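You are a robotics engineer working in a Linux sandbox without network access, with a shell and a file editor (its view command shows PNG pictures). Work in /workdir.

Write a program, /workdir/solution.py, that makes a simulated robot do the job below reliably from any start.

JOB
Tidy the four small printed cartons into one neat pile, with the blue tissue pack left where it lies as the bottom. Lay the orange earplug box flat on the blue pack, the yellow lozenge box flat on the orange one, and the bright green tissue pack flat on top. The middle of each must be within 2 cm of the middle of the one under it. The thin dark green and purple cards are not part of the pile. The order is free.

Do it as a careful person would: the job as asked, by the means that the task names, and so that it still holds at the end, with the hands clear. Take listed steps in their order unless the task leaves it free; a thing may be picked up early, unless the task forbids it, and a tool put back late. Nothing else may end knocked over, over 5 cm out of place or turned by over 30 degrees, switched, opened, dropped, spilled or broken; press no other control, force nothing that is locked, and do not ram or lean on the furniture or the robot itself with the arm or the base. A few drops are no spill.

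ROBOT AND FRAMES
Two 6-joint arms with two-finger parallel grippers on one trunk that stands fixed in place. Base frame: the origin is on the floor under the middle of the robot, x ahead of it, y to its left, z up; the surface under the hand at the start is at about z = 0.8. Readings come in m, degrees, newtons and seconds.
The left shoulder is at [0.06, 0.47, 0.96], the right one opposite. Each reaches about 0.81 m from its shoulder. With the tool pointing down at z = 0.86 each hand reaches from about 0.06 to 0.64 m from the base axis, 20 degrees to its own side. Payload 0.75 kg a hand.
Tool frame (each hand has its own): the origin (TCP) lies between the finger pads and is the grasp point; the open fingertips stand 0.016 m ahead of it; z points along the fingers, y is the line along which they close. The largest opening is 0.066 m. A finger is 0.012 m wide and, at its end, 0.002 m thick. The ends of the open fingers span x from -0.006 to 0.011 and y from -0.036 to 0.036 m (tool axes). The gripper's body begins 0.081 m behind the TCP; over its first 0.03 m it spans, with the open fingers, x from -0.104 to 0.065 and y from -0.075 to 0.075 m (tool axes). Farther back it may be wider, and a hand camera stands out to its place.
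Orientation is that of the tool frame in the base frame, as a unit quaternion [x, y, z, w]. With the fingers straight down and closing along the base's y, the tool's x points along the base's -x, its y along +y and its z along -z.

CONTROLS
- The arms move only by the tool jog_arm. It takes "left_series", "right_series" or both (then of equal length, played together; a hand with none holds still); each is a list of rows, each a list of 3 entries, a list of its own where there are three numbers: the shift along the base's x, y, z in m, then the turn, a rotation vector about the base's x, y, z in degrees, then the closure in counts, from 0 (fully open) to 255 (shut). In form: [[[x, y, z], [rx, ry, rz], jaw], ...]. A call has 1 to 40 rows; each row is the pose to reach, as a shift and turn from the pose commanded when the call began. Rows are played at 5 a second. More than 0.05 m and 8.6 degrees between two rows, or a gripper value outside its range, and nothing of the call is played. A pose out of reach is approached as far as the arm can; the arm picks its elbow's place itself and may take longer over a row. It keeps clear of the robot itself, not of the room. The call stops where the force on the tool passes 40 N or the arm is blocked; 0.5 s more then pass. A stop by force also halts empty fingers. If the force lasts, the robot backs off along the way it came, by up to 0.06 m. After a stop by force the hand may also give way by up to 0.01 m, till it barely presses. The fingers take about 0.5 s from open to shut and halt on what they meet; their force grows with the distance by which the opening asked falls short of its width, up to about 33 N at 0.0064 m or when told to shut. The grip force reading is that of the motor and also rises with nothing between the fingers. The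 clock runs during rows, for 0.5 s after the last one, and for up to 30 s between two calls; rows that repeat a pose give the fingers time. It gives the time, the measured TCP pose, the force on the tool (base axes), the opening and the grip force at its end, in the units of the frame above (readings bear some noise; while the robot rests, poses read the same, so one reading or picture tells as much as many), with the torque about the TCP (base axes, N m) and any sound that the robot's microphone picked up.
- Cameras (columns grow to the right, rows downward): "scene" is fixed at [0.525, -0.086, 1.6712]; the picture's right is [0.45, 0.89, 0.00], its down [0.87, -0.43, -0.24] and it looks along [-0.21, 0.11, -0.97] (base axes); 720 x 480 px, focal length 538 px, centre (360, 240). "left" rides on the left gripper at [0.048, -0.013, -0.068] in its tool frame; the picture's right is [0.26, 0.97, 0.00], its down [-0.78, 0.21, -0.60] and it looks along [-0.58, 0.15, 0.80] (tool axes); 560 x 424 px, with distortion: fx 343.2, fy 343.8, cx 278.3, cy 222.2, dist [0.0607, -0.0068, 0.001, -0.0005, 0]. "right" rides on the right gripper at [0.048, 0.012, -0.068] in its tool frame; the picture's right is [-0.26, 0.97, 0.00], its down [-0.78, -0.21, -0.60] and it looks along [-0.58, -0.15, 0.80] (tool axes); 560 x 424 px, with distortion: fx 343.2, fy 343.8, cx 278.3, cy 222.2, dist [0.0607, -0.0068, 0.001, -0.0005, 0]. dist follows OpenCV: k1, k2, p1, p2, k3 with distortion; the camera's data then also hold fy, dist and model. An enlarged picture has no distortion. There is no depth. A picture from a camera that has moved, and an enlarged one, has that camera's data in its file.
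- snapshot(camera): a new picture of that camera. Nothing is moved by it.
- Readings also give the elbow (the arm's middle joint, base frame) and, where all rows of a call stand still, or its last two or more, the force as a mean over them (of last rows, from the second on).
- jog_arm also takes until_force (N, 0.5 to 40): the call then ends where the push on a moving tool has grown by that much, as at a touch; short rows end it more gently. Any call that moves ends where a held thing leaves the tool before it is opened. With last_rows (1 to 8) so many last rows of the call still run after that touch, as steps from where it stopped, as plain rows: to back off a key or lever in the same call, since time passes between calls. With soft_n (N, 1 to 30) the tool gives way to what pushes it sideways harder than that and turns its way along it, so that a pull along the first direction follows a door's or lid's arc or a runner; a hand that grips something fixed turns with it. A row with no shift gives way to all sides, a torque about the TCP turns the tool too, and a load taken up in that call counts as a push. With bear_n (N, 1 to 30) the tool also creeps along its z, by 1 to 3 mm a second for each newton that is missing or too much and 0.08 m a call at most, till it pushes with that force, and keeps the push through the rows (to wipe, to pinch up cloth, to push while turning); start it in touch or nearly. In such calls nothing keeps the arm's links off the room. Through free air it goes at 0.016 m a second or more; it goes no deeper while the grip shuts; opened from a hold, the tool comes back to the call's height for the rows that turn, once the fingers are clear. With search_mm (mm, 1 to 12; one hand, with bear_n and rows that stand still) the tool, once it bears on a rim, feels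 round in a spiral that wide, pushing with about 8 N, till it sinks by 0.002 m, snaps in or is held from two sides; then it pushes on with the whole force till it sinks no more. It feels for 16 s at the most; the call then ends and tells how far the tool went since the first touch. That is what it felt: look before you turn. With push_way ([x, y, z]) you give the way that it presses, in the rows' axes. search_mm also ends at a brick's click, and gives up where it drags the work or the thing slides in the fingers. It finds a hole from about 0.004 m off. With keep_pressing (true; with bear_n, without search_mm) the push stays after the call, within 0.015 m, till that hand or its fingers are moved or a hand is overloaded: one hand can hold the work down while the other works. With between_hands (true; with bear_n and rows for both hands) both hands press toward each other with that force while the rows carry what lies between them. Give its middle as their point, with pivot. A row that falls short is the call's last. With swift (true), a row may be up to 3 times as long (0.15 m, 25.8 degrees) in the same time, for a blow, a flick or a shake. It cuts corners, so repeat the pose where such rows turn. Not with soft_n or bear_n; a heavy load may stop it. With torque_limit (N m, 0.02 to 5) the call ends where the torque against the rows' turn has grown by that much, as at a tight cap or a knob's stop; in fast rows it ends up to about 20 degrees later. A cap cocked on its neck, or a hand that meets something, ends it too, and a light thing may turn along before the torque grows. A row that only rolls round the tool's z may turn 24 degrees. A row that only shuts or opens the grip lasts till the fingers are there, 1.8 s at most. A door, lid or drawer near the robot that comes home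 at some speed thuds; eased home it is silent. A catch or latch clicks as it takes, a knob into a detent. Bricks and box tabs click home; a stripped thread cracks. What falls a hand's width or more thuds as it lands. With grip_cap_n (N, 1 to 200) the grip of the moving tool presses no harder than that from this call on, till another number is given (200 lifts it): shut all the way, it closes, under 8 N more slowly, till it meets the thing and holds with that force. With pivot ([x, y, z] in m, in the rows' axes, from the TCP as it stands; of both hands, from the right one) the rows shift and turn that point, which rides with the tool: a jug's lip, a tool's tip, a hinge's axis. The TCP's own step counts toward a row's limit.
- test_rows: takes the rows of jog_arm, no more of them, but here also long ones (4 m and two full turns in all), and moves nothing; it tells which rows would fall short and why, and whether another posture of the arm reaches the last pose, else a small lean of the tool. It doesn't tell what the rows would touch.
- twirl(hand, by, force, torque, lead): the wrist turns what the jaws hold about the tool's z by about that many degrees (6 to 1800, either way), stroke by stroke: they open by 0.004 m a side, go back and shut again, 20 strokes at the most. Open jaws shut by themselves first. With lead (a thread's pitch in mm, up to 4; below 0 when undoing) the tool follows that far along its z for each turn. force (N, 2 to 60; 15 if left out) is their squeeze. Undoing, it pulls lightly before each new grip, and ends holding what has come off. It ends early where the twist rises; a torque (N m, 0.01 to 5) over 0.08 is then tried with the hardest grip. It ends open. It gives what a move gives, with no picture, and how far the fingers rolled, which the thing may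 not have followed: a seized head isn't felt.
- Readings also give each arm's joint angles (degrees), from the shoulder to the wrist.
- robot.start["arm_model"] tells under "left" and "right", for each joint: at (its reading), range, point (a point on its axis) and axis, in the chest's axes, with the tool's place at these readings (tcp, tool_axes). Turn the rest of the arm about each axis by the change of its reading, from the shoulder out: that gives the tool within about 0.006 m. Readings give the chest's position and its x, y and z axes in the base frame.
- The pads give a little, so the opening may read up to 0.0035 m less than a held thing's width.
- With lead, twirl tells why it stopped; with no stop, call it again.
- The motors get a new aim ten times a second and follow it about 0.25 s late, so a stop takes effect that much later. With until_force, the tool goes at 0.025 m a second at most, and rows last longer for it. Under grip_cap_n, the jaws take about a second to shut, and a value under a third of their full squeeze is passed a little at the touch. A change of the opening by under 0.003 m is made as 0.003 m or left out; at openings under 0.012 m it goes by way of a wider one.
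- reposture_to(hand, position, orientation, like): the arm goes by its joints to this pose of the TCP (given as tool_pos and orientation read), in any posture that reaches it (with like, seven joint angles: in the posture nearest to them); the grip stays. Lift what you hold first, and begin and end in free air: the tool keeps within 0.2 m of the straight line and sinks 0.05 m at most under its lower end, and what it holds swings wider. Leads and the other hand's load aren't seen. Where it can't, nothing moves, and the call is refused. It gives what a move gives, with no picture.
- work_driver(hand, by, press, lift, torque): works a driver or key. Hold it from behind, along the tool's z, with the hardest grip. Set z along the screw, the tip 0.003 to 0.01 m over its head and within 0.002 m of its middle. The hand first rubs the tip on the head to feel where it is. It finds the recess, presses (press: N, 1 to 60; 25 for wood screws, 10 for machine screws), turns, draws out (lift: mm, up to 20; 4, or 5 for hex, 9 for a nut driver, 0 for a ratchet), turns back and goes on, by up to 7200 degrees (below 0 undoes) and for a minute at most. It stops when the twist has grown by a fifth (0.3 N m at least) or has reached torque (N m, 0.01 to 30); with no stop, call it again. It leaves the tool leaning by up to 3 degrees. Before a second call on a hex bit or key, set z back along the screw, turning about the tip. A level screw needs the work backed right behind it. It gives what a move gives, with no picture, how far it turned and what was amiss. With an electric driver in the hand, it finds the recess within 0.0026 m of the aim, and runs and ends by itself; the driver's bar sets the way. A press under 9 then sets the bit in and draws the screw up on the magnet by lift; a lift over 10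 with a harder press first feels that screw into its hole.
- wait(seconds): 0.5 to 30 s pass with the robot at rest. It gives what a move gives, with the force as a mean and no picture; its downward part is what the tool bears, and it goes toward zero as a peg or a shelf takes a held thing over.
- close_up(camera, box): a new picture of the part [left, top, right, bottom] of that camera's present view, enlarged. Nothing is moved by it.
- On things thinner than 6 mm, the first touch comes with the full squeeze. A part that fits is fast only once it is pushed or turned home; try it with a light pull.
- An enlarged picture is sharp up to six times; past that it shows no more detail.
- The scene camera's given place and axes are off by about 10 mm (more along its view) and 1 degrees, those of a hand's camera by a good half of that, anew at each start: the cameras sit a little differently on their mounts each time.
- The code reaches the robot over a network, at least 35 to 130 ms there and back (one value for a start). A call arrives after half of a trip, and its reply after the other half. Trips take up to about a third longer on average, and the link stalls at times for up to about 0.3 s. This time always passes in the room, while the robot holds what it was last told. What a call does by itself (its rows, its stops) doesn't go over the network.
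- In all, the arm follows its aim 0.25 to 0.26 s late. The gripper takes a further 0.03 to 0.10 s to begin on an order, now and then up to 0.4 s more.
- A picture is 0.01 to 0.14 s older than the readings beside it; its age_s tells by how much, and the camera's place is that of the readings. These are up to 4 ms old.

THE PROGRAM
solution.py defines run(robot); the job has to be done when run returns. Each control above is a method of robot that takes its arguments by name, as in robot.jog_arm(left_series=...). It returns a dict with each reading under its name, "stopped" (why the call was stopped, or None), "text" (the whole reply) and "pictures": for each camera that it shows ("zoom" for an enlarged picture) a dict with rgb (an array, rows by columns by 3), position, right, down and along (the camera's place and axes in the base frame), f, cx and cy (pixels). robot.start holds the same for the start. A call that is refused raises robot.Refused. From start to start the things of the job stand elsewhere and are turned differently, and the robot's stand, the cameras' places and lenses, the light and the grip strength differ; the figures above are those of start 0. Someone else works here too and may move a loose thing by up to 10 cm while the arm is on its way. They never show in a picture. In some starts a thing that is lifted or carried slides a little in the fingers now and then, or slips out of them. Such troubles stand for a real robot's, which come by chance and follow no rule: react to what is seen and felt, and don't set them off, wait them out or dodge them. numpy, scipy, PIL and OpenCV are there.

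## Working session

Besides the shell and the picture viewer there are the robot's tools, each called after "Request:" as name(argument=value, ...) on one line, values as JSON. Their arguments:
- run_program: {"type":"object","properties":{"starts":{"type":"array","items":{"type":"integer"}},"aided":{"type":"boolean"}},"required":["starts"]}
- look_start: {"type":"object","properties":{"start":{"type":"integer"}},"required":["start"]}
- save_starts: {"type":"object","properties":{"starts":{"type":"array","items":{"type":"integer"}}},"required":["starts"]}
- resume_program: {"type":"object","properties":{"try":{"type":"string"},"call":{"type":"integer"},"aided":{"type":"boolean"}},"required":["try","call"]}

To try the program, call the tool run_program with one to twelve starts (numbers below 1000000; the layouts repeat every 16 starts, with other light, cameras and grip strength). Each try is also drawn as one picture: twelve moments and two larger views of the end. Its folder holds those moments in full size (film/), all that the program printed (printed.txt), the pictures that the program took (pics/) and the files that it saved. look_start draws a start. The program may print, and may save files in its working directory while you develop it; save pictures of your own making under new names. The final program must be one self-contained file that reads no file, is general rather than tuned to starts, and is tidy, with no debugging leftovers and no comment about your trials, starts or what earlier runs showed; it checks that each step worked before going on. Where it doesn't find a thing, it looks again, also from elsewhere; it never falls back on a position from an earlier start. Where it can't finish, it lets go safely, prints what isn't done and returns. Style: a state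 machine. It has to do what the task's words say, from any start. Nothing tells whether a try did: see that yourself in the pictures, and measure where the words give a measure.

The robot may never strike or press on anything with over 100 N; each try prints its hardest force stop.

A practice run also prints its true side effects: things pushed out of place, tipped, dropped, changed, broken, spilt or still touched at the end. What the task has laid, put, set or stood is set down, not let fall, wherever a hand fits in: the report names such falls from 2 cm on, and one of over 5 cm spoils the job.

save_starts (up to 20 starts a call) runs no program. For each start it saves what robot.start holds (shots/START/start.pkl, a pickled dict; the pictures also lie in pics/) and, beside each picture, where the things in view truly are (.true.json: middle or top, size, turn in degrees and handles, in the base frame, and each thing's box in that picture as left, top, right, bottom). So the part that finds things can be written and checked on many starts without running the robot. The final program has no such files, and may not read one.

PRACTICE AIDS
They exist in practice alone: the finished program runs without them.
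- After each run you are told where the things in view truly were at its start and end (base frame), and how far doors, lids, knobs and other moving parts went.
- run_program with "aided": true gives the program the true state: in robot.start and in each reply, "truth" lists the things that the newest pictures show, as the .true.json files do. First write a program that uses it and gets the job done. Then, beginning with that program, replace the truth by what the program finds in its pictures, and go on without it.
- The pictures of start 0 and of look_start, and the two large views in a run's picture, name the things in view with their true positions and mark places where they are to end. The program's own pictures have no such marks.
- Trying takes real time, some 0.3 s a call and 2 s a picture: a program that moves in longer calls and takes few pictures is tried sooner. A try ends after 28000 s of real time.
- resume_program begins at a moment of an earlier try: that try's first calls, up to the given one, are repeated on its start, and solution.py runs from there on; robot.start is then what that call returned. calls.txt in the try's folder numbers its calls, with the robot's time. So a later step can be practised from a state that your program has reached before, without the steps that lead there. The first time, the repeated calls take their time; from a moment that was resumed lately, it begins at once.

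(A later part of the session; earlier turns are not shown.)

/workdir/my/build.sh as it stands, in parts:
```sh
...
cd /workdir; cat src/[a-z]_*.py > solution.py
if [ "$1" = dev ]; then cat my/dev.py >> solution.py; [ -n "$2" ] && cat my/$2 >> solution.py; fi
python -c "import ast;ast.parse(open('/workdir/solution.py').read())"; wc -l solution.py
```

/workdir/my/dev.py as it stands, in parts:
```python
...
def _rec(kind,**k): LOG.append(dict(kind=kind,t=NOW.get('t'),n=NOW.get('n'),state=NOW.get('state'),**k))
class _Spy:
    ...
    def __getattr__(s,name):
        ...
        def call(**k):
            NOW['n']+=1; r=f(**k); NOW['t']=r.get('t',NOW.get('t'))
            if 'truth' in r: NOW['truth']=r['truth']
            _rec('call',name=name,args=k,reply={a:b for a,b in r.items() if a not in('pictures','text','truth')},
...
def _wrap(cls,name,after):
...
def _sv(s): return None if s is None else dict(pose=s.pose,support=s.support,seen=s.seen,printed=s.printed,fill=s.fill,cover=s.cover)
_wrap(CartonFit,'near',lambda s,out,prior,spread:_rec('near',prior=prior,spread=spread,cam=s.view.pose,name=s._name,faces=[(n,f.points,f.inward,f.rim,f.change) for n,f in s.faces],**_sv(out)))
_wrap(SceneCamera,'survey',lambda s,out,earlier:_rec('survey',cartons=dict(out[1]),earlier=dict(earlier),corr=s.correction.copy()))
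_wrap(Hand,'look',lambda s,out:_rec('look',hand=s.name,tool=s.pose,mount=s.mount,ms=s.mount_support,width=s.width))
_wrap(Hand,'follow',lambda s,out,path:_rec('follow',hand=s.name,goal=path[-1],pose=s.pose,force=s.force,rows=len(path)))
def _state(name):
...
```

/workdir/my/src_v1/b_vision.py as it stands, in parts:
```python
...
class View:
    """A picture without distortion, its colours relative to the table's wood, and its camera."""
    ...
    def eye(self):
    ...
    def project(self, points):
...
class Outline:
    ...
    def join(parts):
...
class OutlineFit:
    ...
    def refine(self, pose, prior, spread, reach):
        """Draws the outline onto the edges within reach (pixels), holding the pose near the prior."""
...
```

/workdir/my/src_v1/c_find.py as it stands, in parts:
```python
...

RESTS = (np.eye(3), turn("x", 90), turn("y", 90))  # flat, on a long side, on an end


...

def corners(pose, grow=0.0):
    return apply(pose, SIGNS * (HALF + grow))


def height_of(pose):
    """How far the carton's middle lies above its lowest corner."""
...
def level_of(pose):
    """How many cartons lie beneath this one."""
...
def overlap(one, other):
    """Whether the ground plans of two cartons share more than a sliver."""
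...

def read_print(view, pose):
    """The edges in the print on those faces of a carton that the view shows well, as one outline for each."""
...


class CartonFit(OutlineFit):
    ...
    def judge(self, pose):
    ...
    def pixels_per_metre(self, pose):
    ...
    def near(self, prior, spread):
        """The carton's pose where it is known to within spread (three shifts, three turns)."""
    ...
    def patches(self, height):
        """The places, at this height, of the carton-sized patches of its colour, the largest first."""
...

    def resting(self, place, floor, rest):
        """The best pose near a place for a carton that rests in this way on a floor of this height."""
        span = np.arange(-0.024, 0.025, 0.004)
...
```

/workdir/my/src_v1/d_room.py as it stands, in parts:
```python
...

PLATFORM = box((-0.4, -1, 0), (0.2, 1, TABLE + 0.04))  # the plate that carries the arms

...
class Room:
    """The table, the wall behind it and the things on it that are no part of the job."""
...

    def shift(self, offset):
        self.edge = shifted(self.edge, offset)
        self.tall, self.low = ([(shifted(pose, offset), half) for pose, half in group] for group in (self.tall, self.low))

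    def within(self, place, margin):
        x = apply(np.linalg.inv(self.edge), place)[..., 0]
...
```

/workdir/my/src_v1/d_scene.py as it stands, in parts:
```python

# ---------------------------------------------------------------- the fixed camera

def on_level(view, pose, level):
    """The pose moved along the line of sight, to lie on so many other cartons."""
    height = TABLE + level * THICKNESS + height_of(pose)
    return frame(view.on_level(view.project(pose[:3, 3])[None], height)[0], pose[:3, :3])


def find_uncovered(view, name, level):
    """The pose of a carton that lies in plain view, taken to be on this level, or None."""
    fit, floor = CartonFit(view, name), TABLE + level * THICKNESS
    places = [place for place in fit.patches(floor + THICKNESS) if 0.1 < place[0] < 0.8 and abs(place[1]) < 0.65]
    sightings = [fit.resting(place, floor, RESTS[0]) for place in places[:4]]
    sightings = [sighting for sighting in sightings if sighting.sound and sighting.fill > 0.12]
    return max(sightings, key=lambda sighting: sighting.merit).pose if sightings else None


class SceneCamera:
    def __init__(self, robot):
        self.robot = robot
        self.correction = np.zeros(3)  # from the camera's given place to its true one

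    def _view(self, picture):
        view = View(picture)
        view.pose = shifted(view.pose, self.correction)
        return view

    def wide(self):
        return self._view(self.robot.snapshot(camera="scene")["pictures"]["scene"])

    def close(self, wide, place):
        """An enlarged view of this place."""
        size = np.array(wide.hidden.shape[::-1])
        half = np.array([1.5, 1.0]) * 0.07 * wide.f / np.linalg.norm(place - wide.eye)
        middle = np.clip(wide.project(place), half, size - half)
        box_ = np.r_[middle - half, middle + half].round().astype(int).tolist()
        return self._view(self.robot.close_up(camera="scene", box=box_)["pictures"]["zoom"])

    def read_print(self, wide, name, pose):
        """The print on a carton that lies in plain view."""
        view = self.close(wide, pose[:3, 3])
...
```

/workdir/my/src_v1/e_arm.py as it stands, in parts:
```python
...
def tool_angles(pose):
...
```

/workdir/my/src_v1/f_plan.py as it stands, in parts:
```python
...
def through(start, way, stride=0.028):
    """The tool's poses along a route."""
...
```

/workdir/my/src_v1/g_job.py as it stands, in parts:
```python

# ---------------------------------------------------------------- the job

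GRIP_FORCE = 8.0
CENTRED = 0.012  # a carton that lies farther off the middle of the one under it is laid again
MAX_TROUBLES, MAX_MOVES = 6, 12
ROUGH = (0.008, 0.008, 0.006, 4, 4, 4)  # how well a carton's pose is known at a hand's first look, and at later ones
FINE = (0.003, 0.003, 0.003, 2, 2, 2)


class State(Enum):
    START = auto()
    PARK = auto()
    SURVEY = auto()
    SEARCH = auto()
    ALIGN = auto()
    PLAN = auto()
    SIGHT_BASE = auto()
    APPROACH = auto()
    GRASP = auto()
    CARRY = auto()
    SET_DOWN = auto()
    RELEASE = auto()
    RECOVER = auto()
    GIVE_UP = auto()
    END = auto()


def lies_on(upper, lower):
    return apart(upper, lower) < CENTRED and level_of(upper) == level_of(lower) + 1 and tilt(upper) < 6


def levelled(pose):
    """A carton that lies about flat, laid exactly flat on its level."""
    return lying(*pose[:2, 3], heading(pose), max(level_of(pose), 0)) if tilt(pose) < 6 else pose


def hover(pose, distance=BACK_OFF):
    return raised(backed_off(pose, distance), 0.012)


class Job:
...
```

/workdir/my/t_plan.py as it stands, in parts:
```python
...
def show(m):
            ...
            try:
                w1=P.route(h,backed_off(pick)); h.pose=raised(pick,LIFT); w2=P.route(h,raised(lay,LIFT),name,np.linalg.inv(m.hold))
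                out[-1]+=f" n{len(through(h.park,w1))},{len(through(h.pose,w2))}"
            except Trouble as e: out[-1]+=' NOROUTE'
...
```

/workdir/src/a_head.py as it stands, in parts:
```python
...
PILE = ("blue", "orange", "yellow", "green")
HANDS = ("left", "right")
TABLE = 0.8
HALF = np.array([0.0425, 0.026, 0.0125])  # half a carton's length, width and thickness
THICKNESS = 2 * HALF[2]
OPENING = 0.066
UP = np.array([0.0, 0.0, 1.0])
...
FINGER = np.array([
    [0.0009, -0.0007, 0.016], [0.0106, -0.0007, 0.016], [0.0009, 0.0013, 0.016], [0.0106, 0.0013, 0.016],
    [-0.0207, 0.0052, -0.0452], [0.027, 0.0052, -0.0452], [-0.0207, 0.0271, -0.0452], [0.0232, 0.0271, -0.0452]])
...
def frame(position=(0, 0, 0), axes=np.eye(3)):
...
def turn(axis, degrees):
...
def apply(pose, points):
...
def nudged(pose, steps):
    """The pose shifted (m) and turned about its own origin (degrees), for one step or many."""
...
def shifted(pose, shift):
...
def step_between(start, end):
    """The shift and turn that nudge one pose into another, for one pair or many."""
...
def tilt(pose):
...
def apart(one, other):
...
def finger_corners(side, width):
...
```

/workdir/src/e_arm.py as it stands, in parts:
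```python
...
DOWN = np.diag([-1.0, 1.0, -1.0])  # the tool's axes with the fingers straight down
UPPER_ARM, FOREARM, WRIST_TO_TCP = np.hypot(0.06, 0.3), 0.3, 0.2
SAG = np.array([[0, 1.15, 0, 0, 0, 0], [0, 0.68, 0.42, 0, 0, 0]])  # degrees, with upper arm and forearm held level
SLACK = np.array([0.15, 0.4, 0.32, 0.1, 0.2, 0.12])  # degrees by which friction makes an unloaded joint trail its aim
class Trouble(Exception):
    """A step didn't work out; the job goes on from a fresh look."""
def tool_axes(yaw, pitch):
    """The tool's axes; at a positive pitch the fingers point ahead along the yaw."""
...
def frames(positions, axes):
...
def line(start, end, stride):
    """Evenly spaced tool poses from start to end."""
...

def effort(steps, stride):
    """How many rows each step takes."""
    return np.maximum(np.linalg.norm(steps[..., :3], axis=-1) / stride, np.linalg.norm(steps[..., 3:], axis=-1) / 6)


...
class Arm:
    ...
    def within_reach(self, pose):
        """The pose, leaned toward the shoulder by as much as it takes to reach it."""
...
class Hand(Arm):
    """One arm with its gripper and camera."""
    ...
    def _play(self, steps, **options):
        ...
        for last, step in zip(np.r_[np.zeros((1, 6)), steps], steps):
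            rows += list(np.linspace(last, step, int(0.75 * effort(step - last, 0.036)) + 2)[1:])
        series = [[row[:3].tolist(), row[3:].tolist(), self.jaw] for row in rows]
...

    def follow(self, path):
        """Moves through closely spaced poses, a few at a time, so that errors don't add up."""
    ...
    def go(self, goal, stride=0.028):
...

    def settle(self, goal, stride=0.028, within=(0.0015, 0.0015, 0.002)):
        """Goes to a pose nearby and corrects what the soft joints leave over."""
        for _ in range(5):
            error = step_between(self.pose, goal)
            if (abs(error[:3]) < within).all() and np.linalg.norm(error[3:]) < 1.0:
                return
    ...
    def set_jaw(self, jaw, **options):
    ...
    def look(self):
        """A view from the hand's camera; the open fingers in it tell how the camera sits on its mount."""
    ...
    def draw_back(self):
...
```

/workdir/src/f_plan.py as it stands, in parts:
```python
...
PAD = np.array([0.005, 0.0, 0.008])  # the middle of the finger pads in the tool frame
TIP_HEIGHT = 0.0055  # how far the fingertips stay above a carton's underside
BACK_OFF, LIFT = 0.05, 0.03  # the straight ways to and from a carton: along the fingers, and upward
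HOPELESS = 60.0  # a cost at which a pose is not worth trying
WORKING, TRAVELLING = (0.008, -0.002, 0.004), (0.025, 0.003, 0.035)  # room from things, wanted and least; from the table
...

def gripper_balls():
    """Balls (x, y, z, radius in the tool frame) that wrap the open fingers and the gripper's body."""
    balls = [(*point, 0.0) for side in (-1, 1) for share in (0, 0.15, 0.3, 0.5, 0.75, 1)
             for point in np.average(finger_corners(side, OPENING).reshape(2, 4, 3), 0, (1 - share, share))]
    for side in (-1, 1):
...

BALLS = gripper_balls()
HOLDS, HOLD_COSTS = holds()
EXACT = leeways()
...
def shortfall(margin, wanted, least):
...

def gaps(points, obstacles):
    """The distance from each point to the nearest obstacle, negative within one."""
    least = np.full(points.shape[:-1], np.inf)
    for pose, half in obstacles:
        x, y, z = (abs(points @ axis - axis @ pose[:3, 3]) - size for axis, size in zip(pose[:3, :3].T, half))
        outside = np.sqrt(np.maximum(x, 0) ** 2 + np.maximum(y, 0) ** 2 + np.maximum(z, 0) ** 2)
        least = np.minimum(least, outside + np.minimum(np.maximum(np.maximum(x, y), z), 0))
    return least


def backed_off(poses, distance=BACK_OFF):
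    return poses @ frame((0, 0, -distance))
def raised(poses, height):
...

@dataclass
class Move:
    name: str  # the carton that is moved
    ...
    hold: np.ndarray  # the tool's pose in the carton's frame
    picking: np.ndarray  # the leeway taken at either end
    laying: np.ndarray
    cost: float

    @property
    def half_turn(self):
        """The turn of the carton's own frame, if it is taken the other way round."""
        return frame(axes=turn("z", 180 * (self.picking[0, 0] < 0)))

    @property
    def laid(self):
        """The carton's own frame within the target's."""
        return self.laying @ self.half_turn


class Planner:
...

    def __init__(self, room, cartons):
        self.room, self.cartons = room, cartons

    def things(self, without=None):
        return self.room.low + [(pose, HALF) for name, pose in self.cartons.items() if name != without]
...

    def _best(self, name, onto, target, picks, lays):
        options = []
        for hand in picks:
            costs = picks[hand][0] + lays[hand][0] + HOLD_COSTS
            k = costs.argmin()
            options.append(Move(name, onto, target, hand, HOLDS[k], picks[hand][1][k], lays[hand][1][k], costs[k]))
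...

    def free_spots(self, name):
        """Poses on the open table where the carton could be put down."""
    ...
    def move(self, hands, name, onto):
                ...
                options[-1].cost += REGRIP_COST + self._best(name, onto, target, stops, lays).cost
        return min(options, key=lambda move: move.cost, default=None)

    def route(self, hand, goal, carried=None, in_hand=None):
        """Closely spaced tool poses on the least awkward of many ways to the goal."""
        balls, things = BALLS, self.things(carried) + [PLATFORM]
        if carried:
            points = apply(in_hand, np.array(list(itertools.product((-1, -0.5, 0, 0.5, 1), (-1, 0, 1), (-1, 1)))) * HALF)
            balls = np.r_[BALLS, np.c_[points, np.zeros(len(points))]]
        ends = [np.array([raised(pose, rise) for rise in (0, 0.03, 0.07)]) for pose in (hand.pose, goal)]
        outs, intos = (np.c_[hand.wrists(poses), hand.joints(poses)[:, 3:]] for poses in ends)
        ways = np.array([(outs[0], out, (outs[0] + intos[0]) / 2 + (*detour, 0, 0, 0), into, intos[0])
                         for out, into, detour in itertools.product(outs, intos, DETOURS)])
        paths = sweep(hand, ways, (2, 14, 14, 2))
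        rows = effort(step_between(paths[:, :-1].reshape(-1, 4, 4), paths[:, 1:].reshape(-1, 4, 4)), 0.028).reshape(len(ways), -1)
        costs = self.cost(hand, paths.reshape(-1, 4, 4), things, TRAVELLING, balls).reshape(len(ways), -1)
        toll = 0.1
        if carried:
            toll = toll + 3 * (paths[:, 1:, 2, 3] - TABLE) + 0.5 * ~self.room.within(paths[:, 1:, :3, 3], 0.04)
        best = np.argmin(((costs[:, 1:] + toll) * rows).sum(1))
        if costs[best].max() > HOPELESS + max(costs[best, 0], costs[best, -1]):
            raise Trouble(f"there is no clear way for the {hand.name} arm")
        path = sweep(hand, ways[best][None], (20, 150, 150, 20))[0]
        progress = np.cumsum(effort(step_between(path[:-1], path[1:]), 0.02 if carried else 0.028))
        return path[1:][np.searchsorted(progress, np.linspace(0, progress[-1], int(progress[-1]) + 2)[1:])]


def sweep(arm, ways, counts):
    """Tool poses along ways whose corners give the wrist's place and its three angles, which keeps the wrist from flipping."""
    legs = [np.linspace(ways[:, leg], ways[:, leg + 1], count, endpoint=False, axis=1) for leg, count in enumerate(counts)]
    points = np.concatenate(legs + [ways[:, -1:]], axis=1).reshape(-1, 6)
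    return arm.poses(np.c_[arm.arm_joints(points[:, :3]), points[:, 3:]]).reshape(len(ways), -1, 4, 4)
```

```bash
cd /workdir; python - <<'EOF'
p='src/e_arm.py'; s=open(p).read()
s=s.replace('''def effort(steps, stride):
    """How many rows each step takes."""
    return np.maximum(np.linalg.norm(steps[..., :3], axis=-1) / stride, np.linalg.norm(steps[..., 3:], axis=-1) / 6)''',
'''def effort(steps, stride, swing=6.0):
    """How many rows each step takes, if a row shifts by stride or turns by swing."""
    return np.maximum(np.linalg.norm(steps[..., :3], axis=-1) / stride, np.linalg.norm(steps[..., 3:], axis=-1) / swing)''')
s=s.replace('int(0.75 * effort(step - last, 0.036)) + 2','int(effort(step - last, *LONGEST_ROW)) + 2')
s=s.replace('SAG = np','LONGEST_ROW = 0.048, 8.2\nSAG = np')
s=s.replace('''    def settle(self, goal, stride=0.028, within=(0.0015, 0.0015, 0.002)):''','''    def settle(self, goal, stride=0.028, within=0.002, tries=4):''')
s=s.replace('for _ in range(5):\n            error','for _ in range(tries):\n            error').replace('if (abs(error[:3]) < within).all() and','if abs(error[:3]).max() < within and')
open(p,'w').write(s)

p='src/c_find.py'; s=open(p).read()
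s=s.replace('''RESTS = (np.eye(3), turn("x", 90), turn("y", 90))  # flat, on a long side, on an end
''','''FLAT = 6.0  # degrees of tilt up to which a carton counts as lying flat
TUMBLES = ([np.eye(3), turn("x", 90), turn("y", 90)]  # flat, on a long side, on an end, and leaning
           + [turn(axis, side * lean) for axis in "xy" for side in (-1, 1) for lean in (22, 40, 60)])
GRID = np.array(list(itertools.product(*(np.linspace(-half, half, round(half / 0.002)) for half in HALF))))
SKIN = GRID[(abs(GRID) == HALF).any(1)]  # points all over a carton's faces
''')
a=s.index('    @property\n    def sound'); b=s.index('def corners(')
s=s[:a]+'''    @property
    def match(self):
        return self.support + self.printed if self.seen > 0.25 and self.cover > 0.75 else 0.0

    @property
    def sound(self):
        """Whether outline and colour alone make it sure."""
        return self.seen > 0.4 and self.cover > 0.8 and self.support > 0.55 and self.fill > 0.12


'''+s[b:]
s=s.replace('''def read_print(view, pose):''','''def come_to_rest(pose, things):
    """The nearest pose in which a carton at this place would lie still on the table and these level boxes."""
    along = np.cross(pose[:3, :3].T[abs(pose[2, :3]).argmin()], UP)
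    axes = np.array([along, np.cross(along, UP)]) / np.linalg.norm(along)
    tips = np.array(list(itertools.product(range(-3, 4), repeat=2))) @ axes
    for degrees in (3, 3, 3, 1, 0.3):
        poses = nudged(pose, np.c_[0 * tips, degrees * tips])
        points = apply(poses, SKIN)
        ground = np.full(points.shape[:-1], TABLE)
        for thing, half in things:
            over = (abs(apply(np.linalg.inv(thing), points)[..., :2]) < half[:2] - 0.003).all(-1)
            ground[over] = np.maximum(ground[over], thing[2, 3] + half[2])
        poses[:, 2, 3] += (ground - points[..., 2]).max(1)
        pose = poses[poses[:, 2, 3].argmin()]
    return pose


def face_up(pose):
    return pose if pose[2, 2] >= 0 else pose @ frame(axes=turn("x", 180))


def read_print(view, pose):''')
s=s.replace('''    def resting(self, place, floor, rest):
        """The best pose near a place for a carton that rests in this way on a floor of this height."""''','''    def around(self, place, floor, rest):
        """The best pose near a place for a carton that is tipped in this way, on a floor of this height."""''')
s=s.rstrip('\n')+'''

    def at_rest(self, pose, things):
        """The best fit near a pose among those in which the carton would lie still."""
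        gap = max(2.0, 0.002 * self.pixels_per_metre(pose))
        for _ in range(3):
            rested = come_to_rest(pose, things)
            rested[:3, 3] = self.view.on_level(self.view.project(pose[:3, 3])[None], rested[2, 3])[0]
            loose = 1.5 if FLAT < tilt(rested) < 90 - FLAT else 0.02
            pose = self.refine(rested, rested, np.array([0.004, 0.004, 0.001 * loose, loose, loose, 3]), gap)
        return self.judge(face_up(pose))


def locate(view, closer, name, level, things, allowed):
    """The pose and print of a carton that lies in plain view, or None. closer gives a better view of a place."""
    fit, floor = CartonFit(view, name), TABLE + level * THICKNESS
    places = [place for place in fit.patches(floor + THICKNESS) if allowed(place)][:4]
    guesses = sorted((fit.around(place, floor, np.eye(3)) for place in places), key=lambda guess: -guess.merit)
    for guess in guesses[:2]:
        place = guess.pose[:3, 3]
        fit = CartonFit(closer(place), name)
        best = fit.at_rest(guess.pose, things)
        if tilt(best.pose) > FLAT or not best.sound or best.support < 0.72:
            options = [fit.around(place, TABLE, rest) for rest in TUMBLES]
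            best = max([best, options[0]] + [fit.at_rest(option.pose, things) for option in options],
                       key=lambda option: option.merit)
        if best.sound:
            return best.pose, read_print(fit.view, best.pose)
    return None

'''
open(p,'w').write(s)

p='src/d_room.py'; s=open(p).read()
s=s.replace('''    def shift(self, offset):
        self.edge = shifted(self.edge, offset)
        self.tall, self.low = ([(shifted(pose, offset), half) for pose, half in group] for group in (self.tall, self.low))

''','')
s=s.rstrip('\n')+'''

    def allows(self, place):
        """Whether a carton could be lying at this place."""
        return self.within(place, -0.02) and gaps(place, self.tall) > 0.005

'''
s=s.replace('''PLATFORM = box''','''def gaps(points, obstacles):
    """The distance from each point to the nearest obstacle, negative within one."""
    least = np.full(points.shape[:-1], np.inf)
    for pose, half in obstacles:
        x, y, z = (abs(points @ axis - axis @ pose[:3, 3]) - size for axis, size in zip(pose[:3, :3].T, half))
        outside = np.sqrt(np.maximum(x, 0) ** 2 + np.maximum(y, 0) ** 2 + np.maximum(z, 0) ** 2)
        least = np.minimum(least, outside + np.minimum(np.maximum(np.maximum(x, y), z), 0))
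    return least


PLATFORM = box''')
open(p,'w').write(s)

open('src/d_scene.py','w').write('''
# ---------------------------------------------------------------- the fixed camera

def ahead(place):
    """Whether a place lies roughly before the robot."""
    return 0.1 < place[0] < 0.8 and abs(place[1]) < 0.65


class SceneCamera:
    def __init__(self, robot):
        self.robot = robot
        self.correction = np.zeros(3)  # from the camera's given place to its true one

    def _view(self, picture):
        view = View(picture)
        view.pose = shifted(view.pose, self.correction)
        return view

    def wide(self):
        return self._view(self.robot.snapshot(camera="scene")["pictures"]["scene"])

    def close(self, wide, place):
        """An enlarged view of this place."""
        size = np.array(wide.hidden.shape[::-1])
        half = np.array([1.5, 1.0]) * 0.075 * wide.f / np.linalg.norm(place - wide.eye)
        middle = np.clip(wide.project(place), half, size - half)
        part = np.r_[middle - half, middle + half].round().astype(int).tolist()
        return self._view(self.robot.close_up(camera="scene", box=part)["pictures"]["zoom"])

    def _buried(self, wide, name, old, above):
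        """The pose of a carton under others: the old one, unless its colour shows elsewhere."""
        fit = CartonFit(self.close(wide, old[:3, 3]), name, [corners(pose) for pose in above])
        return old if fit.judge(old).cover > 0.75 else fit.near(old, (0.016, 0.016, 0.001, 0.1, 0.1, 15)).pose

    def survey(self, wide, earlier, handled, room):
        """The cartons' poses and the prints of the uncovered ones, from the top down, given where they lay before."""
        levels = {name: level_of(earlier[name]) if name in earlier else 0 for name in PILE}
        cartons, prints = {}, {}
        for name in sorted(PILE, key=lambda name: (name != handled, -levels[name])):
            above = [pose for pose in cartons.values() if name in earlier and pose[2, 3] > earlier[name][2, 3] + 0.006
                     and overlap(pose, earlier[name])]
            if above:
                cartons[name] = self._buried(wide, name, earlier[name], above)
                continue
            things = [(pose, HALF) for other, pose in {**earlier, **cartons}.items() if other != name and tilt(pose) < FLAT
                      and (other not in cartons or level_of(pose) <= levels[name])]
            found = locate(wide, lambda place: self.close(wide, place), name, levels[name],
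                           things + (room.low if room else []), room.allows if room else ahead)
            if found:
                cartons[name], prints[name] = found
        return cartons, prints

    def has_moved(self, name, pose, room):
        """Whether a carton plainly lies at another place nearby."""
        fit = CartonFit(self.wide(), name)
        sightings = [fit.around(place, pose[2, 3] - HALF[2], np.eye(3)) for place in fit.patches(pose[2, 3] + HALF[2])
                     if room.allows(place) and 0.02 < apart(frame(place), pose) < 0.15]
        return any(seen.sound and seen.support > 0.7 and apart(seen.pose, pose) > 0.02 for seen in sightings)

''')

p='src/f_plan.py'; s=open(p).read()
a=s.index('def gaps('); b=s.index('def backed_off')
s=s[:a]+s[b:]
s=s.replace('''def gripper_balls():
    """Balls (x, y, z, radius in the tool frame) that wrap the open fingers and the gripper's body."""''','''def gripper_balls(width):
    """Balls (x, y, z, radius in the tool frame) that wrap the fingers and the gripper's body."""''')
s=s.replace('finger_corners(side, OPENING).reshape','finger_corners(side, width).reshape').replace('BALLS = gripper_balls()','BALLS, PUSHING_BALLS = gripper_balls(OPENING), gripper_balls(PUSHING_WIDTH)')
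s=s.replace('HOPELESS = 60.0','PUSHING_WIDTH, PUSH = 0.022, 0.07  # the opening with which the fingers push a carton, and how far\nHOPELESS = 60.0')
s=s.replace('''    picking: np.ndarray  # the leeway taken at either end
    laying: np.ndarray
    cost: float
''','''    picking: np.ndarray  # the leeway taken at either end
    laying: np.ndarray
    cost: float
    shove: np.ndarray = None  # for a carton that is pushed instead, the way of the push in its own frame
''')
s=s.replace('''    def __init__(self, room, cartons):
        self.room, self.cartons = room, cartons

    def things''','''    def __init__(self, room, cartons, failures=()):
        """failures lists the moves that didn't work out; similar ones are shunned."""
        self.room, self.cartons, self.failures = room, cartons, failures

    def things''')
s=s.replace('''            costs = picks[hand][0] + lays[hand][0] + HOLD_COSTS
''','''            costs = picks[hand][0] + lays[hand][0] + HOLD_COSTS + self._shunned(name, hand, HOLDS)
''')
s=s.replace('''    def _best(self''','''    def _shunned(self, name, hand, holds):
        return sum(0.5 * np.exp(-(np.linalg.norm(step_between(move.hold, holds)[..., 3:], axis=-1) / 15) ** 2)
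                   for move in self.failures if move.name == name and move.hand is hand)

    def _best(self''')
s=s.replace('''        return min(options, key=lambda move: move.cost, default=None)

''','''        return min(options, key=lambda move: move.cost, default=None)

    def push(self, hands, name):
        """A push with the fingertips that tips a standing carton over, or slides a hemmed-in one clear."""
        pose, things, options = self.cartons[name], self.things(name), []
        standing, points = tilt(pose) > 70, apply(pose, SKIN)
        for side, axis in itertools.product((-1, 1), (2,) if standing else (0, 1)):
            yaw = np.degrees(np.arctan2(side * pose[1, axis], side * pose[0, axis]))
            way = turn("z", yaw)[:, 0]
            tip = pose[:3, 3] + way * (((points - pose[:3, 3]) @ way).min() - 0.012) + standing * (height_of(pose) - 0.014) * UP
            lane = points + np.linspace(0.02, PUSH + standing * height_of(pose), 6)[:, None, None] * way
            squeeze = gaps(lane, things + self.room.tall).min() - min(gaps(points, things).min(), 0)
            if squeeze < -0.003 or not self.room.within(lane, 0.0).all():
                continue
            for hand, pitch in itertools.product(hands, (5, 20, 35, 50)):
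                axes = tool_axes(yaw, pitch)
                start = frame(tip - axes @ FINGER[0], axes)
                path, hold = line(start, shifted(start, PUSH * way), 0.01), np.linalg.inv(pose) @ start
                cost = (self.cost(hand, np.array([start, backed_off(start)]), self.things()).max()
                        + self.cost(hand, np.r_[path, backed_off(path[-1:], 0.03)], things, balls=PUSHING_BALLS).max()
                        + ((pitch - 25) / 30) ** 2 + shortfall(gaps(lane[-1], things + self.room.tall).min(), 0.04, -0.01))
                options.append(Move(name, None, pose, hand, hold, np.eye(4), np.eye(4),
                                    cost + self._shunned(name, hand, hold), PUSH * way @ pose[:3, :3]))
        return min(options, key=lambda move: move.cost, default=None)

    def put_aside(self, hand, name, in_hand):
        """The handiest free pose on the table for a carton that is in the hand."""
        spots = np.array([spot @ leeway for spot in self.free_spots(name) for leeway in EXACT[0]])
        poses = spots @ np.linalg.inv(in_hand)
        costs = self.cost(hand, poses, self.things(name), (0.008, -0.002, 0.002))
        return spots[np.argmin(costs + 0.05 * effort(step_between(hand.pose, poses), 0.028))]

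''')
open(p,'w').write(s)

open('src/g_job.py','w').write('''

# ---------------------------------------------------------------- the job

GRIP_FORCE = 8.0
CENTRED = 0.012  # a carton that lies farther off the middle of the one under it is laid again
MAX_TROUBLES, MAX_MOVES = 14, 24
ROUGH = (0.008, 0.008, 0.006, 4, 4, 4)  # how well a carton's pose is known at a hand's first look, and at later ones
FINE = (0.003, 0.003, 0.003, 2, 2, 2)
IN_FINGERS = (0.006, 0.002, 0.006, 1.5, 6, 1.5)  # how far it may have slid between the fingers, in the tool frame


class State(Enum):
    START = auto()
    PARK = auto()
    SURVEY = auto()
    SEARCH = auto()
    ALIGN = auto()
    PLAN = auto()
    SIGHT_BASE = auto()
    APPROACH = auto()
    PUSH = auto()
    GRASP = auto()
    CARRY = auto()
    SET_DOWN = auto()
    RELEASE = auto()
    RECOVER = auto()
    PUT_ASIDE = auto()
    GIVE_UP = auto()
    END = auto()


def lies_on(upper, lower):
    return apart(upper, lower) < CENTRED and level_of(upper) == level_of(lower) + 1 and tilt(upper) < FLAT


def hover(pose, distance=BACK_OFF):
    return raised(backed_off(pose, distance), 0.012)


class Job:
    def __init__(self, robot):
        self.robot = robot
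        self.hands = [Hand(robot, name) for name in HANDS]
        self.scene = SceneCamera(robot)
        self.room, self.aligned = None, False
        self.cartons = {}  # poses by colour, as the last survey showed them
        self.prints = {}  # the cartons' printed faces, by colour
        self.move = None  # the move that is under way
        self.source = self.target = None  # its carton's poses at either end, as the hand's camera showed them
        self.in_hand = None  # that carton's pose in the tool frame while it is held
        self.failures = []  # the moves that didn't work out
        self.troubles = []  # the states in which something went wrong
        self.moves = 0

    def run(self):
        state = State.START
        while state is not State.END:
            try:
                state = getattr(self, state.name.lower())()
            except (Trouble, self.robot.Refused) as trouble:
                print(f"{state.name}: {trouble}")
                self.troubles.append(state)
                if state is State.GIVE_UP:
                    return
                state = State.RECOVER if len(self.troubles) < MAX_TROUBLES else State.GIVE_UP

    # ---- states

    def start(self):
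        for hand in self.hands:
            hand.draw_back()
        return State.SURVEY

    def park(self):
        for hand in self.hands:
            if apart(hand.pose, hand.park) > 0.04:
                self._travel(hand, hand.park)
        return State.SURVEY

    def survey(self):
        """With both arms out of sight, finds the cartons; this also shows whether the last move has worked."""
        wide = self.scene.wide()
        self.cartons, self.prints = self.scene.survey(wide, self.cartons, self.move and self.move.name, self.room)
        self.room, self.move = Room(wide, list(self.cartons.values())), None
        if len(self.cartons) < len(PILE):
            return State.SEARCH
        return State.PLAN if self.aligned else State.ALIGN

    def search(self):
        """Looks over the table with the hands' cameras for what the scene camera doesn't show."""
        for spot in self._planner().lookouts():
            hand, vantage = self._planner().vantage(self.hands, spot)
            self._travel(hand, vantage)
            view = hand.look()
            for name in set(PILE) - set(self.cartons):
                found = locate(view, lambda place: view, name, 0, self._planner().things(), self.room.allows)
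                if found:
                    self.cartons[name], self.prints[name] = found
            self._travel(hand, hand.park)
            if len(self.cartons) == len(PILE):
                return State.PLAN if self.aligned else State.ALIGN
        if State.SEARCH in self.troubles:
            return State.GIVE_UP
        raise Trouble("not in sight: " + ", ".join(name for name in PILE if name not in self.cartons))

    def align(self):
        """Looks at the most open carton from close by, to learn how far the scene camera's places are off."""
        name, hand, grip = self._planner().most_open(self.hands, self.prints)
        before = self.cartons[name]
        self._travel(hand, hover(grip, 0.07))
        seen, tip = self._sight(hand, name, before, ROUGH, 0.06), hand.pose[:3, 3]
        self._travel(hand, hand.park)
        again = CartonFit(self.scene.wide(), name).near(before, FINE)
        if not again.sound or apart(again.pose, before) > 0.005:
            raise Trouble(f"the {name} carton has been moved")
        upright = Rotation.align_vectors(before[:3, 2], seen[:3, 2])[0]
        offset = (tip + upright.apply(seen[:3, 3] - tip) - before[:3, 3]) * (1, 1, 0)
        self.scene.correction += offset
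        self.cartons = {name: shifted(pose, offset) for name, pose in self.cartons.items()}
        self.aligned = True
        return State.SURVEY

    def plan(self):
        if not self._todo():
            offsets = (f"{1000 * apart(self.cartons[a], self.cartons[b]):.0f}" for a, b in zip(PILE, PILE[1:]))
            print(f"The pile is complete; its cartons lie {', '.join(offsets)} mm off each other's middles.")
            return State.END
        self.move = next((move for move in self._choices() if move and move.cost < HOPELESS), None)
        self.moves += 1
        if self.move is None or self.moves > MAX_MOVES:
            print("There is no good way to go on.")
            return State.GIVE_UP
        self.target = self.move.target
        return State.SIGHT_BASE if self.move.onto else State.APPROACH

    def sight_base(self):
        """Measures the top of the pile with the empty hand, from the posture in which it will lay the carton."""
        move, hand, base = self.move, self.move.hand, self.cartons[self.move.onto]
        self._travel(hand, hover(base @ move.laying @ move.hold))
        base = self._sight(hand, move.onto, base, ROUGH, 0.028)
        hand.settle(hand.within_reach(hover(base @ move.laying @ move.hold, 0.04)), within=0.004)
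        self.target = self._sight(hand, move.onto, base, FINE, 0.01) @ frame(THICKNESS * UP)
        return State.APPROACH

    def approach(self):
        """Brings the open fingers to the carton, looking at it anew on the way."""
        move, hand, pose = self.move, self.move.hand, self.cartons[self.move.name]
        grip = move.picking @ move.hold
        self._travel(hand, hover(pose @ grip))
        pose = self._sight(hand, move.name, pose, ROUGH, 0.028)
        for distance in (0.045, 0.025):
            hand.settle(hand.within_reach(backed_off(pose @ grip, distance)), 0.012)
            pose = self._sight(hand, move.name, pose, FINE, 0.01)
        goal = hand.within_reach(pose @ grip)
        hand.go(goal, 0.008)
        if (goal[:3, 3] - hand.pose[:3, 3]) @ goal[:3, 2] > 0.009:
            raise Trouble(f"the fingers don't get down beside the {move.name} carton")
        hand.settle(goal, 0.008, 0.0025, 2)
        self.source = pose
        return State.GRASP if move.shove is None else State.PUSH

    def push(self):
        hand = self.move.hand
        hand.set_jaw(round(255 * (1 - PUSHING_WIDTH / OPENING)), grip_cap_n=GRIP_FORCE)
        hand.go(shifted(hand.pose, self.source[:3, :3] @ self.move.shove), 0.006)
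        hand.go(hand.within_reach(raised(backed_off(hand.pose, 0.03), 0.02)), 0.01)
        self._let_go(hand)
        return State.PARK

    def grasp(self):
        hand = self.move.hand
        hand.set_jaw(255, grip_cap_n=GRIP_FORCE)
        self.in_hand = np.linalg.inv(self.move.half_turn @ self.move.hold)
        self._check_hold()
        hand.go(hand.within_reach(raised(hand.pose, LIFT)), 0.01)
        self._measure_hold()
        return State.CARRY

    def carry(self):
        move = self.move
        self._carry_over(self.target @ move.laid)
        if move.onto and self.scene.has_moved(move.onto, self.cartons[move.onto], self.room):
            raise Trouble(f"the {move.onto} carton has been moved")
        return State.SET_DOWN

    def set_down(self):
        self._lower(self.target @ self.move.laid, 0.007 if self.move.onto else 0.018)
        self.cartons[self.move.name] = self.move.target @ self.move.laid
        return State.RELEASE

    def release(self):
        self._let_go(self.move.hand)
        return State.PARK

    def recover(self):
        if self._holds():
            if self.troubles[-1] is not State.PUT_ASIDE:
                return State.PUT_ASIDE
            self._feel_down(TABLE - 0.02)
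        if self.move and self.move not in self.failures:
            self.failures.append(self.move)
        for hand in self.hands:
            if hand.jaw or hand.pose[2, 3] < TABLE + 0.13:
                self._let_go(hand)
        return State.PARK if self.room else State.START

    def put_aside(self):
        """Sets the held carton down on the open table."""
        hand, name = self.move.hand, self.move.name
        self.failures.append(self.move)
        hand.go(hand.within_reach(raised(hand.pose, LIFT)), 0.01)
        self._measure_hold()
        spot = self._planner().put_aside(hand, name, self.in_hand)
        self._carry_over(spot)
        self._lower(spot, 0.018)
        self.cartons[name] = spot
        return State.RELEASE

    def give_up(self):
        print("Not done: " + ", ".join(f"the {name} carton isn't on the pile" for name in self._todo()) + ".")
        if self._holds():
            self._feel_down(TABLE - 0.02)
        for hand in self.hands:
            if hand.jaw or hand.pose[2, 3] < TABLE + 0.13:
                self._let_go(hand)
        return State.END

    # ---- steps that the states share

    def _planner(self):
        return Planner(self.room, self.cartons, self.failures)

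    def _todo(self):
        """The cartons that are not yet piled, the lowest first."""
        for count, (lower, upper) in enumerate(zip(PILE, PILE[1:]), 1):
            if not (lower in self.cartons and upper in self.cartons and lies_on(self.cartons[upper], self.cartons[lower])):
                return PILE[count:]
        return ()

    def _choices(self):
        """Moves that bring the job on, the best kind first: pile a carton, push it free, or clear away another one."""
        planner, todo, poses = self._planner(), self._todo(), self.cartons
        name, onto = todo[0], PILE[PILE.index(todo[0]) - 1]
        misplaced = [other for other in todo if tilt(poses[other]) > FLAT or level_of(poses[other]) > 0]
        if misplaced:
            name, onto = max(misplaced, key=lambda other: poses[other][2, 3]), None
        yield planner.move(self.hands, name, onto)
        if level_of(poses[name]) == 0:
            yield planner.push(self.hands, name)
        for other in todo:
            if other != name and other in self.prints:
                yield planner.move(self.hands, other, None)

    def _travel(self, hand, goal):
        carried = self.move.name if self.in_hand is not None and hand is self.move.hand else None
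        hand.follow(self._planner().route(hand, goal, carried, self.in_hand))
        hand.settle(goal, within=0.005, tries=2)

    def _sight(self, hand, name, expected, spread, tolerance):
        """A carton's pose as the hand's camera shows it, if it still lies about where it is expected."""
        fit = CartonFit(hand.look(), name, faces=self.prints.get(name, ()))
        sighting = fit.near(expected, spread)
        if sighting.match < 0.95:
            guesses = [frame((*place[:2], expected[2, 3]), expected[:3, :3]) for place in fit.patches(expected[2, 3] + HALF[2])]
            guesses = [expected] + [guess for guess in guesses if apart(guess, expected) < tolerance + 0.03][:2]
            sighting = max([sighting] + [fit.near(guess, 1.6 * np.array(spread)) for guess in guesses],
                           key=lambda option: option.merit)
        change = step_between(expected, sighting.pose)
        if sighting.match < 0.75 or np.linalg.norm(change[:2]) > tolerance or np.linalg.norm(change[3:]) > 18:
            raise Trouble(f"the {name} carton isn't seen where it lay")
        top = [face for face in fit.faces if face[0][2]]
        self.prints[name] = top + [face for face in read_print(fit.view, sighting.pose) if not (top and face[0][2])]
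        return sighting.pose

    def _holds(self):
        return self.in_hand is not None and abs(self.move.hand.width - 2 * HALF[1]) < 0.006

    def _check_hold(self):
        if not self._holds():
            raise Trouble(f"the {self.move.name} carton isn't between the fingers")

    def _measure_hold(self):
        """Looks how the carton sits between the fingers; where the picture doesn't tell, it is taken to sit as before."""
        hand = self.move.hand
        self._check_hold()
        view = hand.look()
        view.pose = hand.mount
        fit = CartonFit(view, self.move.name, faces=self.prints[self.move.name])
        sighting = max((fit.near(shifted(self.in_hand, -sink * hand.pose[2, :3]), IN_FINGERS) for sink in (0, 0.012)),
                       key=lambda option: option.match)
        if sighting.match > 0.6:
            self.in_hand = sighting.pose

    def _carry_over(self, place):
        hand = self.move.hand
        self._travel(hand, hand.within_reach(raised(place @ np.linalg.inv(self.in_hand), LIFT)))
        self._measure_hold()

    def _lower(self, place, doubt):
        """Lowers the held carton till it rests in this pose, whose height is known to within doubt."""
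        hand = self.move.hand
        hand.settle(hand.within_reach(raised(place @ np.linalg.inv(self.in_hand), doubt + 0.004)), 0.008, tries=3)
        self._measure_hold()
        height = (place @ np.linalg.inv(self.in_hand))[2, 3]
        if not self._feel_down(height - doubt):
            raise Trouble(f"nothing bears the {self.move.name} carton")
        if hand.pose[2, 3] > height + doubt + 0.013:
            raise Trouble(f"something is in the way of the {self.move.name} carton")

    def _feel_down(self, lowest):
        """Goes down in small steps and tells whether the hand was held up before it reached this height."""
        hand, lag = self.move.hand, 0.0
        while lag < 0.0045 and hand.pose[2, 3] > lowest:
            before = hand.pose[2, 3]
            hand.go(raised(hand.pose, -0.002))
            self._check_hold()
            lag = max(0.0, lag + 0.0016 - (before - hand.pose[2, 3]))
        return lag >= 0.0045

    def _let_go(self, hand):
        self.in_hand = None
        hand.set_jaw(0)
        if hand.width < OPENING - 0.004:
            hand.set_jaw(0)
        hand.go(backed_off(hand.pose), 0.01)
        hand.go(hand.within_reach(raised(hand.pose, 0.02)))


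def run(robot):
    Job(robot).run()
''')
p='src/f_plan.py'; s=open(p).read()
s=s.replace('@dataclass\nclass Move:','@dataclass(eq=False)\nclass Move:')
s=s.replace('''    def free_spots(self''','''    def most_open(self, hands, names):
        """Which of these cartons is the safest to go near, with which hand, and the tool's pose at it."""
        options = []
        for name, hand in itertools.product(names, hands):
            pose = self.cartons[name]
            costs, leeway = self.berths(hand, pose, EXACT, self.things(name))
            k = (costs + HOLD_COSTS).argmin()
            cost = costs[k] + HOLD_COSTS[k] + shortfall(gaps(pose[:3, 3], self.room.tall), 0.2, 0.1)
            options.append((cost + RANDOM.random() * 0.3, name, hand, pose @ leeway[k] @ HOLDS[k]))
        return min(options, key=lambda option: option[0])[1:]

    def lookouts(self):
        """Places on the table which, looked at from above, show all of it that the arms can reach."""
        return [apply(self.room.edge, np.array([x, y, 0])) for y in (0.0, -0.2, 0.22) for x in (-0.29, -0.11)]

    def vantage(self, hands, place):
        """A hand and its pose from which its camera looks at this place."""
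        axes = np.array([tool_axes(yaw, pitch) for yaw in range(-90, 91, 15) for pitch in (-25, -15, -5, 5, 15)])
        poses = frames(place - axes @ GAZE, axes)
        costs = np.array([self.cost(hand, poses, self.things(), TRAVELLING) for hand in hands]) + 2 * (1 + axes[:, 2] @ GAZE / 0.2)
        which, k = np.unravel_index(costs.argmin(), costs.shape)
        return hands[which], poses[k]

    def free_spots(self''')
s=s.replace('''TIP_HEIGHT =''','''GAZE = np.array([-0.09, 0.0, 0.18])  # a point in the tool frame that the hand's camera sees well, far off
TIP_HEIGHT =''').replace('BALLS, PUSHING_BALLS =','RANDOM = np.random.default_rng(0)\nBALLS, PUSHING_BALLS =')
open(p,'w').write(s)

p='my/dev.py'; s=open(p).read()
s=s.replace("lambda s,out,earlier:_rec('survey',cartons=dict(out[1]),earlier=dict(earlier),corr=s.correction.copy())","lambda s,out,wide,earlier,handled,room:_rec('survey',cartons=dict(out[0]),earlier=dict(earlier),handled=handled,room=room and dict(room.__dict__),corr=s.correction.copy())")
s=s.replace("force=s.force,rows","force=NOW.get('F',{}).get(s.name),rows").replace("            if 'truth' in r:","            if 'left_wrist_force' in r: NOW['F']={h:np.array(r[h+'_wrist_force']) for h in HANDS}\n            if 'truth' in r:")
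s=s.replace("_wrap(SceneCamera,'survey'","_wrap(CartonFit,'at_rest',lambda s,out,pose,things:_rec('rest',prior=pose,cam=s.view.pose,name=s._name,**_sv(out)))\n_wrap(SceneCamera,'survey'")
open(p,'w').write(s)
p='my/lib.py'; s=open(p).read()
s+='''def tool_angles(pose): return Rotation.from_matrix(pose[:3,:3]@DOWN).as_euler("ZYX",degrees=True)*(1,-1,1)
def rotvec(axes): return Rotation.from_matrix(axes).as_rotvec(degrees=True)
'''
open(p,'w').write(s)
p='my/t_plan.py'; s=open(p).read()
s=s.replace('''out[-1]+=f" n{len(through(h.park,w1))},{len(through(h.pose,w2))}"''','''out[-1]+=f" n{len(w1)},{len(w2)} z{w2[:,2,3].max()-lay[2,3]:.3f} c{P.cost(h,w1,P.things(),TRAVELLING).max():.1f}"''').replace('P.route(h,backed_off(pick))','P.route(h,hover(pick))')
open(p,'w').write(s)
EOF
cd my; time python t_plan.py
```

```text
0 [0.05 0.  ] 4s o>b r p35 al-0 [y180 r0 s0] [y0 r0 s0] c0.3 n23,8 z0.030 c0.0 | y>o l p35 al-0 [y180 r0 s0] [y0 r0 s0] c0.3 n19,7 z0.030 c0.0 | g>y r p35 al-0 [y180 r0 s0] [y0 r0 s0] c0.3 n19,9 z0.030 c0.0
1 [0.05 0.  ] 3s o>b r p50 al-10 [y180 r0 s0] [y0 r0 s0] c1.3 n20,16 z0.037 c0.0 | y>o r p50 al-10 [y180 r5 s0] [y0 r0 s0] c2.5 n21,14 z0.036 c0.0 | g>y r p55 al0 [y180 r0 s0] [y0 r0 s0] c1.1 n21,15 z0.030 c0.0
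2 [0. 0.] 4s o>b r p25 al0 [y180 r0 s0] [y0 r0 s0] c0.1 n18,20 z0.034 c0.0 | y>o l p35 al-0 [y0 r0 s0] [y180 r0 s0] c0.3 n17,17 z0.030 c0.0 | g>y r p30 al-0 [y180 r0 s0] [y180 r0 s0] c0.2 n19,16 z0.040 c0.0
3 [ 0.   -0.05] 5s o>b r p15 al0 [y180 r0 s0] [y180 r0 s0] c0.0 n20,19 z0.034 c0.0 | y>o l p15 al0 [y0 r0 s0] [y180 r0 s0] c0.0 n15,19 z0.030 c0.0 | g>y r p20 al0 [y0 r0 s0] [y180 r0 s0] c0.0 n16,14 z0.030 c0.0
4 [0.   0.05] 4s o>b l p25 al0 [y180 r0 s0] [y180 r-5 s0] c0.7 n19,16 z0.035 c0.0 | y>o l p25 al0 [y180 r0 s0] [y0 r-5 s0] c0.9 n18,10 z0.030 c0.0 | g>y l p35 al-0 [y180 r0 s0] [y0 r-5 s0] c1.2 n19,11 z0.030 c0.0
5 [0.05 0.05] 4s o>b r p50 al0 [y172 r-5 s-3] [y0 r0 s0] c5.2 n21,23 z0.094 c0.7 | y>o l p35 al-0 [y180 r0 s0] [y180 r0 s0] c0.3 n24,15 z0.044 c0.0 | g>y r p50 al0 [y180 r0 s0] [y180 r0 s0] c1.4 n20,23 z0.056 c0.0
6 [0. 0.] 5s o>b r p15 al0 [y0 r0 s0] [y0 r0 s0] c0.0 n17,11 z0.034 c0.0 | y>o l p10 al0 [y180 r0 s0] [y180 r0 s0] c0.0 n20,13 z0.030 c0.0 | g>y r p20 al0 [y0 r0 s0] [y180 r0 s0] c0.0 n15,15 z0.030 c0.0
7 [0. 0.] 4s o>b r p35 al-0 [y180 r0 s0] [y180 r0 s0] c0.3 n19,12 z0.041 c0.0 | y>o l p35 al-0 [y180 r0 s0] [y0 r0 s0] c0.3 n23,9 z0.030 c0.0 | g>y r p40 al-0 [y180 r0 s0] [y0 r0 s0] c0.4 n19,8 z0.030 c0.0
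8 [0.05 0.  ] 4s o>b r p25 al0 [y180 r0 s0] [y0 r0 s0] c0.1 n22,11 z0.035 c0.0 | y>o l p55 al0 [y180 r0 s0] [y-168 r0 s0] c3.2 n21,24 z0.072 c0.0 | g>y r p10 al0 [y0 r0 s0] [y180 r0 s0] c0.0 n15,18 z0.030 c0.0
9 [0. 0.] 4s o>b r p55 al0 [y180 r0 s0] [y-20 r0 s0] c4.2 n20,24 z0.070 c0.0 | y>o l p15 al0 [y0 r0 s0] [y180 r0 s0] c0.0 n19,18 z0.030 c0.0 | g>y l p15 al0 [y0 r0 s0] [y0 r0 s0] c0.0 n16,18 z0.030 c0.0
10 [0. 0.] 4s o>b r p35 al-0 [y180 r0 s0] [y180 r-5 s0] c1.5 n19,20 z0.054 c0.0 | y>o l p25 al0 [y0 r0 s0] [y180 r0 s0] c0.1 n15,19 z0.030 c0.0 | g>y r p40 al-0 [y180 r0 s0] [y180 r-5 s0] c1.1 n19,23 z0.087 c0.0
11 [0.   0.05] 4s o>b l p15 al0 [y180 r0 s0] [y180 r0 s0] c0.0 n20,5 z0.037 c0.0 | y>o l p10 al0 [y0 r0 s0] [y0 r0 s0] c0.0 n13,33 z0.030 c0.0 | g>y l p10 al0 [y0 r0 s0] [y0 r0 s0] c0.0 n14,33 z0.030 c0.0
12 [0. 0.] 4s o>b r p40 al-10 [y180 r0 s0] [y180 r0 s0] c1.1 n22,13 z0.052 c0.0 | y>[0.44 0.   0.  ] l p35 al-0 [y180 r0 s0] [y0 r0 s0] c4.7 n22,14 z0.041 c0.0 | y>o r p50 al0 [y0 r0 s0] [y0 r0 s0] c0.7 n20,14 z0.103 c0.0 | g>y r p50 al0 [y180 r0 s0] [y0 r0 s0] c0.7 n20,19 z0.056 c0.0
13 [ 0.   -0.05] 4s o>b r p25 al0 [y180 r0 s0] [y180 r0 s0] c0.1 n20,15 z0.030 c0.0 | y>o r p35 al-0 [y180 r0 s0] [y0 r0 s0] c0.4 n20,19 z0.032 c0.0 | g>y r p30 al-0 [y180 r0 s0] [y0 r0 s0] c0.2 n19,17 z0.041 c0.0
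14 [0.   0.05] 4s o>b r p45 al0 [y180 r0 s0] [y0 r0 s0] c0.6 n19,18 z0.053 c0.0 | y>o l p30 al-0 [y0 r0 s0] [y180 r5 s0] c0.7 n16,13 z0.030 c0.0 | g>y r p45 al0 [y180 r0 s0] [y180 r0 s0] c0.7 n20,17 z0.080 c0.0
15 [0. 0.] 4s o>b r p50 al0 [y180 r-5 s0] [y20 r0 s0] c5.0 n21,16 z0.052 c0.3 | y>[0.39 0.06 0.  ] l p10 al0 [y0 r0 s0] [y0 r0 s0] c4.6 n16,31 z0.047 c0.0 | y>o r p55 al0 [y0 r0 s0] [y0 r0 s0] c1.0 n21,13 z0.030 c0.0 | g>y r p55 al0 [y180 r0 s0] [y0 r0 s0] c1.1 n20,16 z0.032 c0.0
real	1m5.043s
user	1m1.020s
sys	0m3.893s
```

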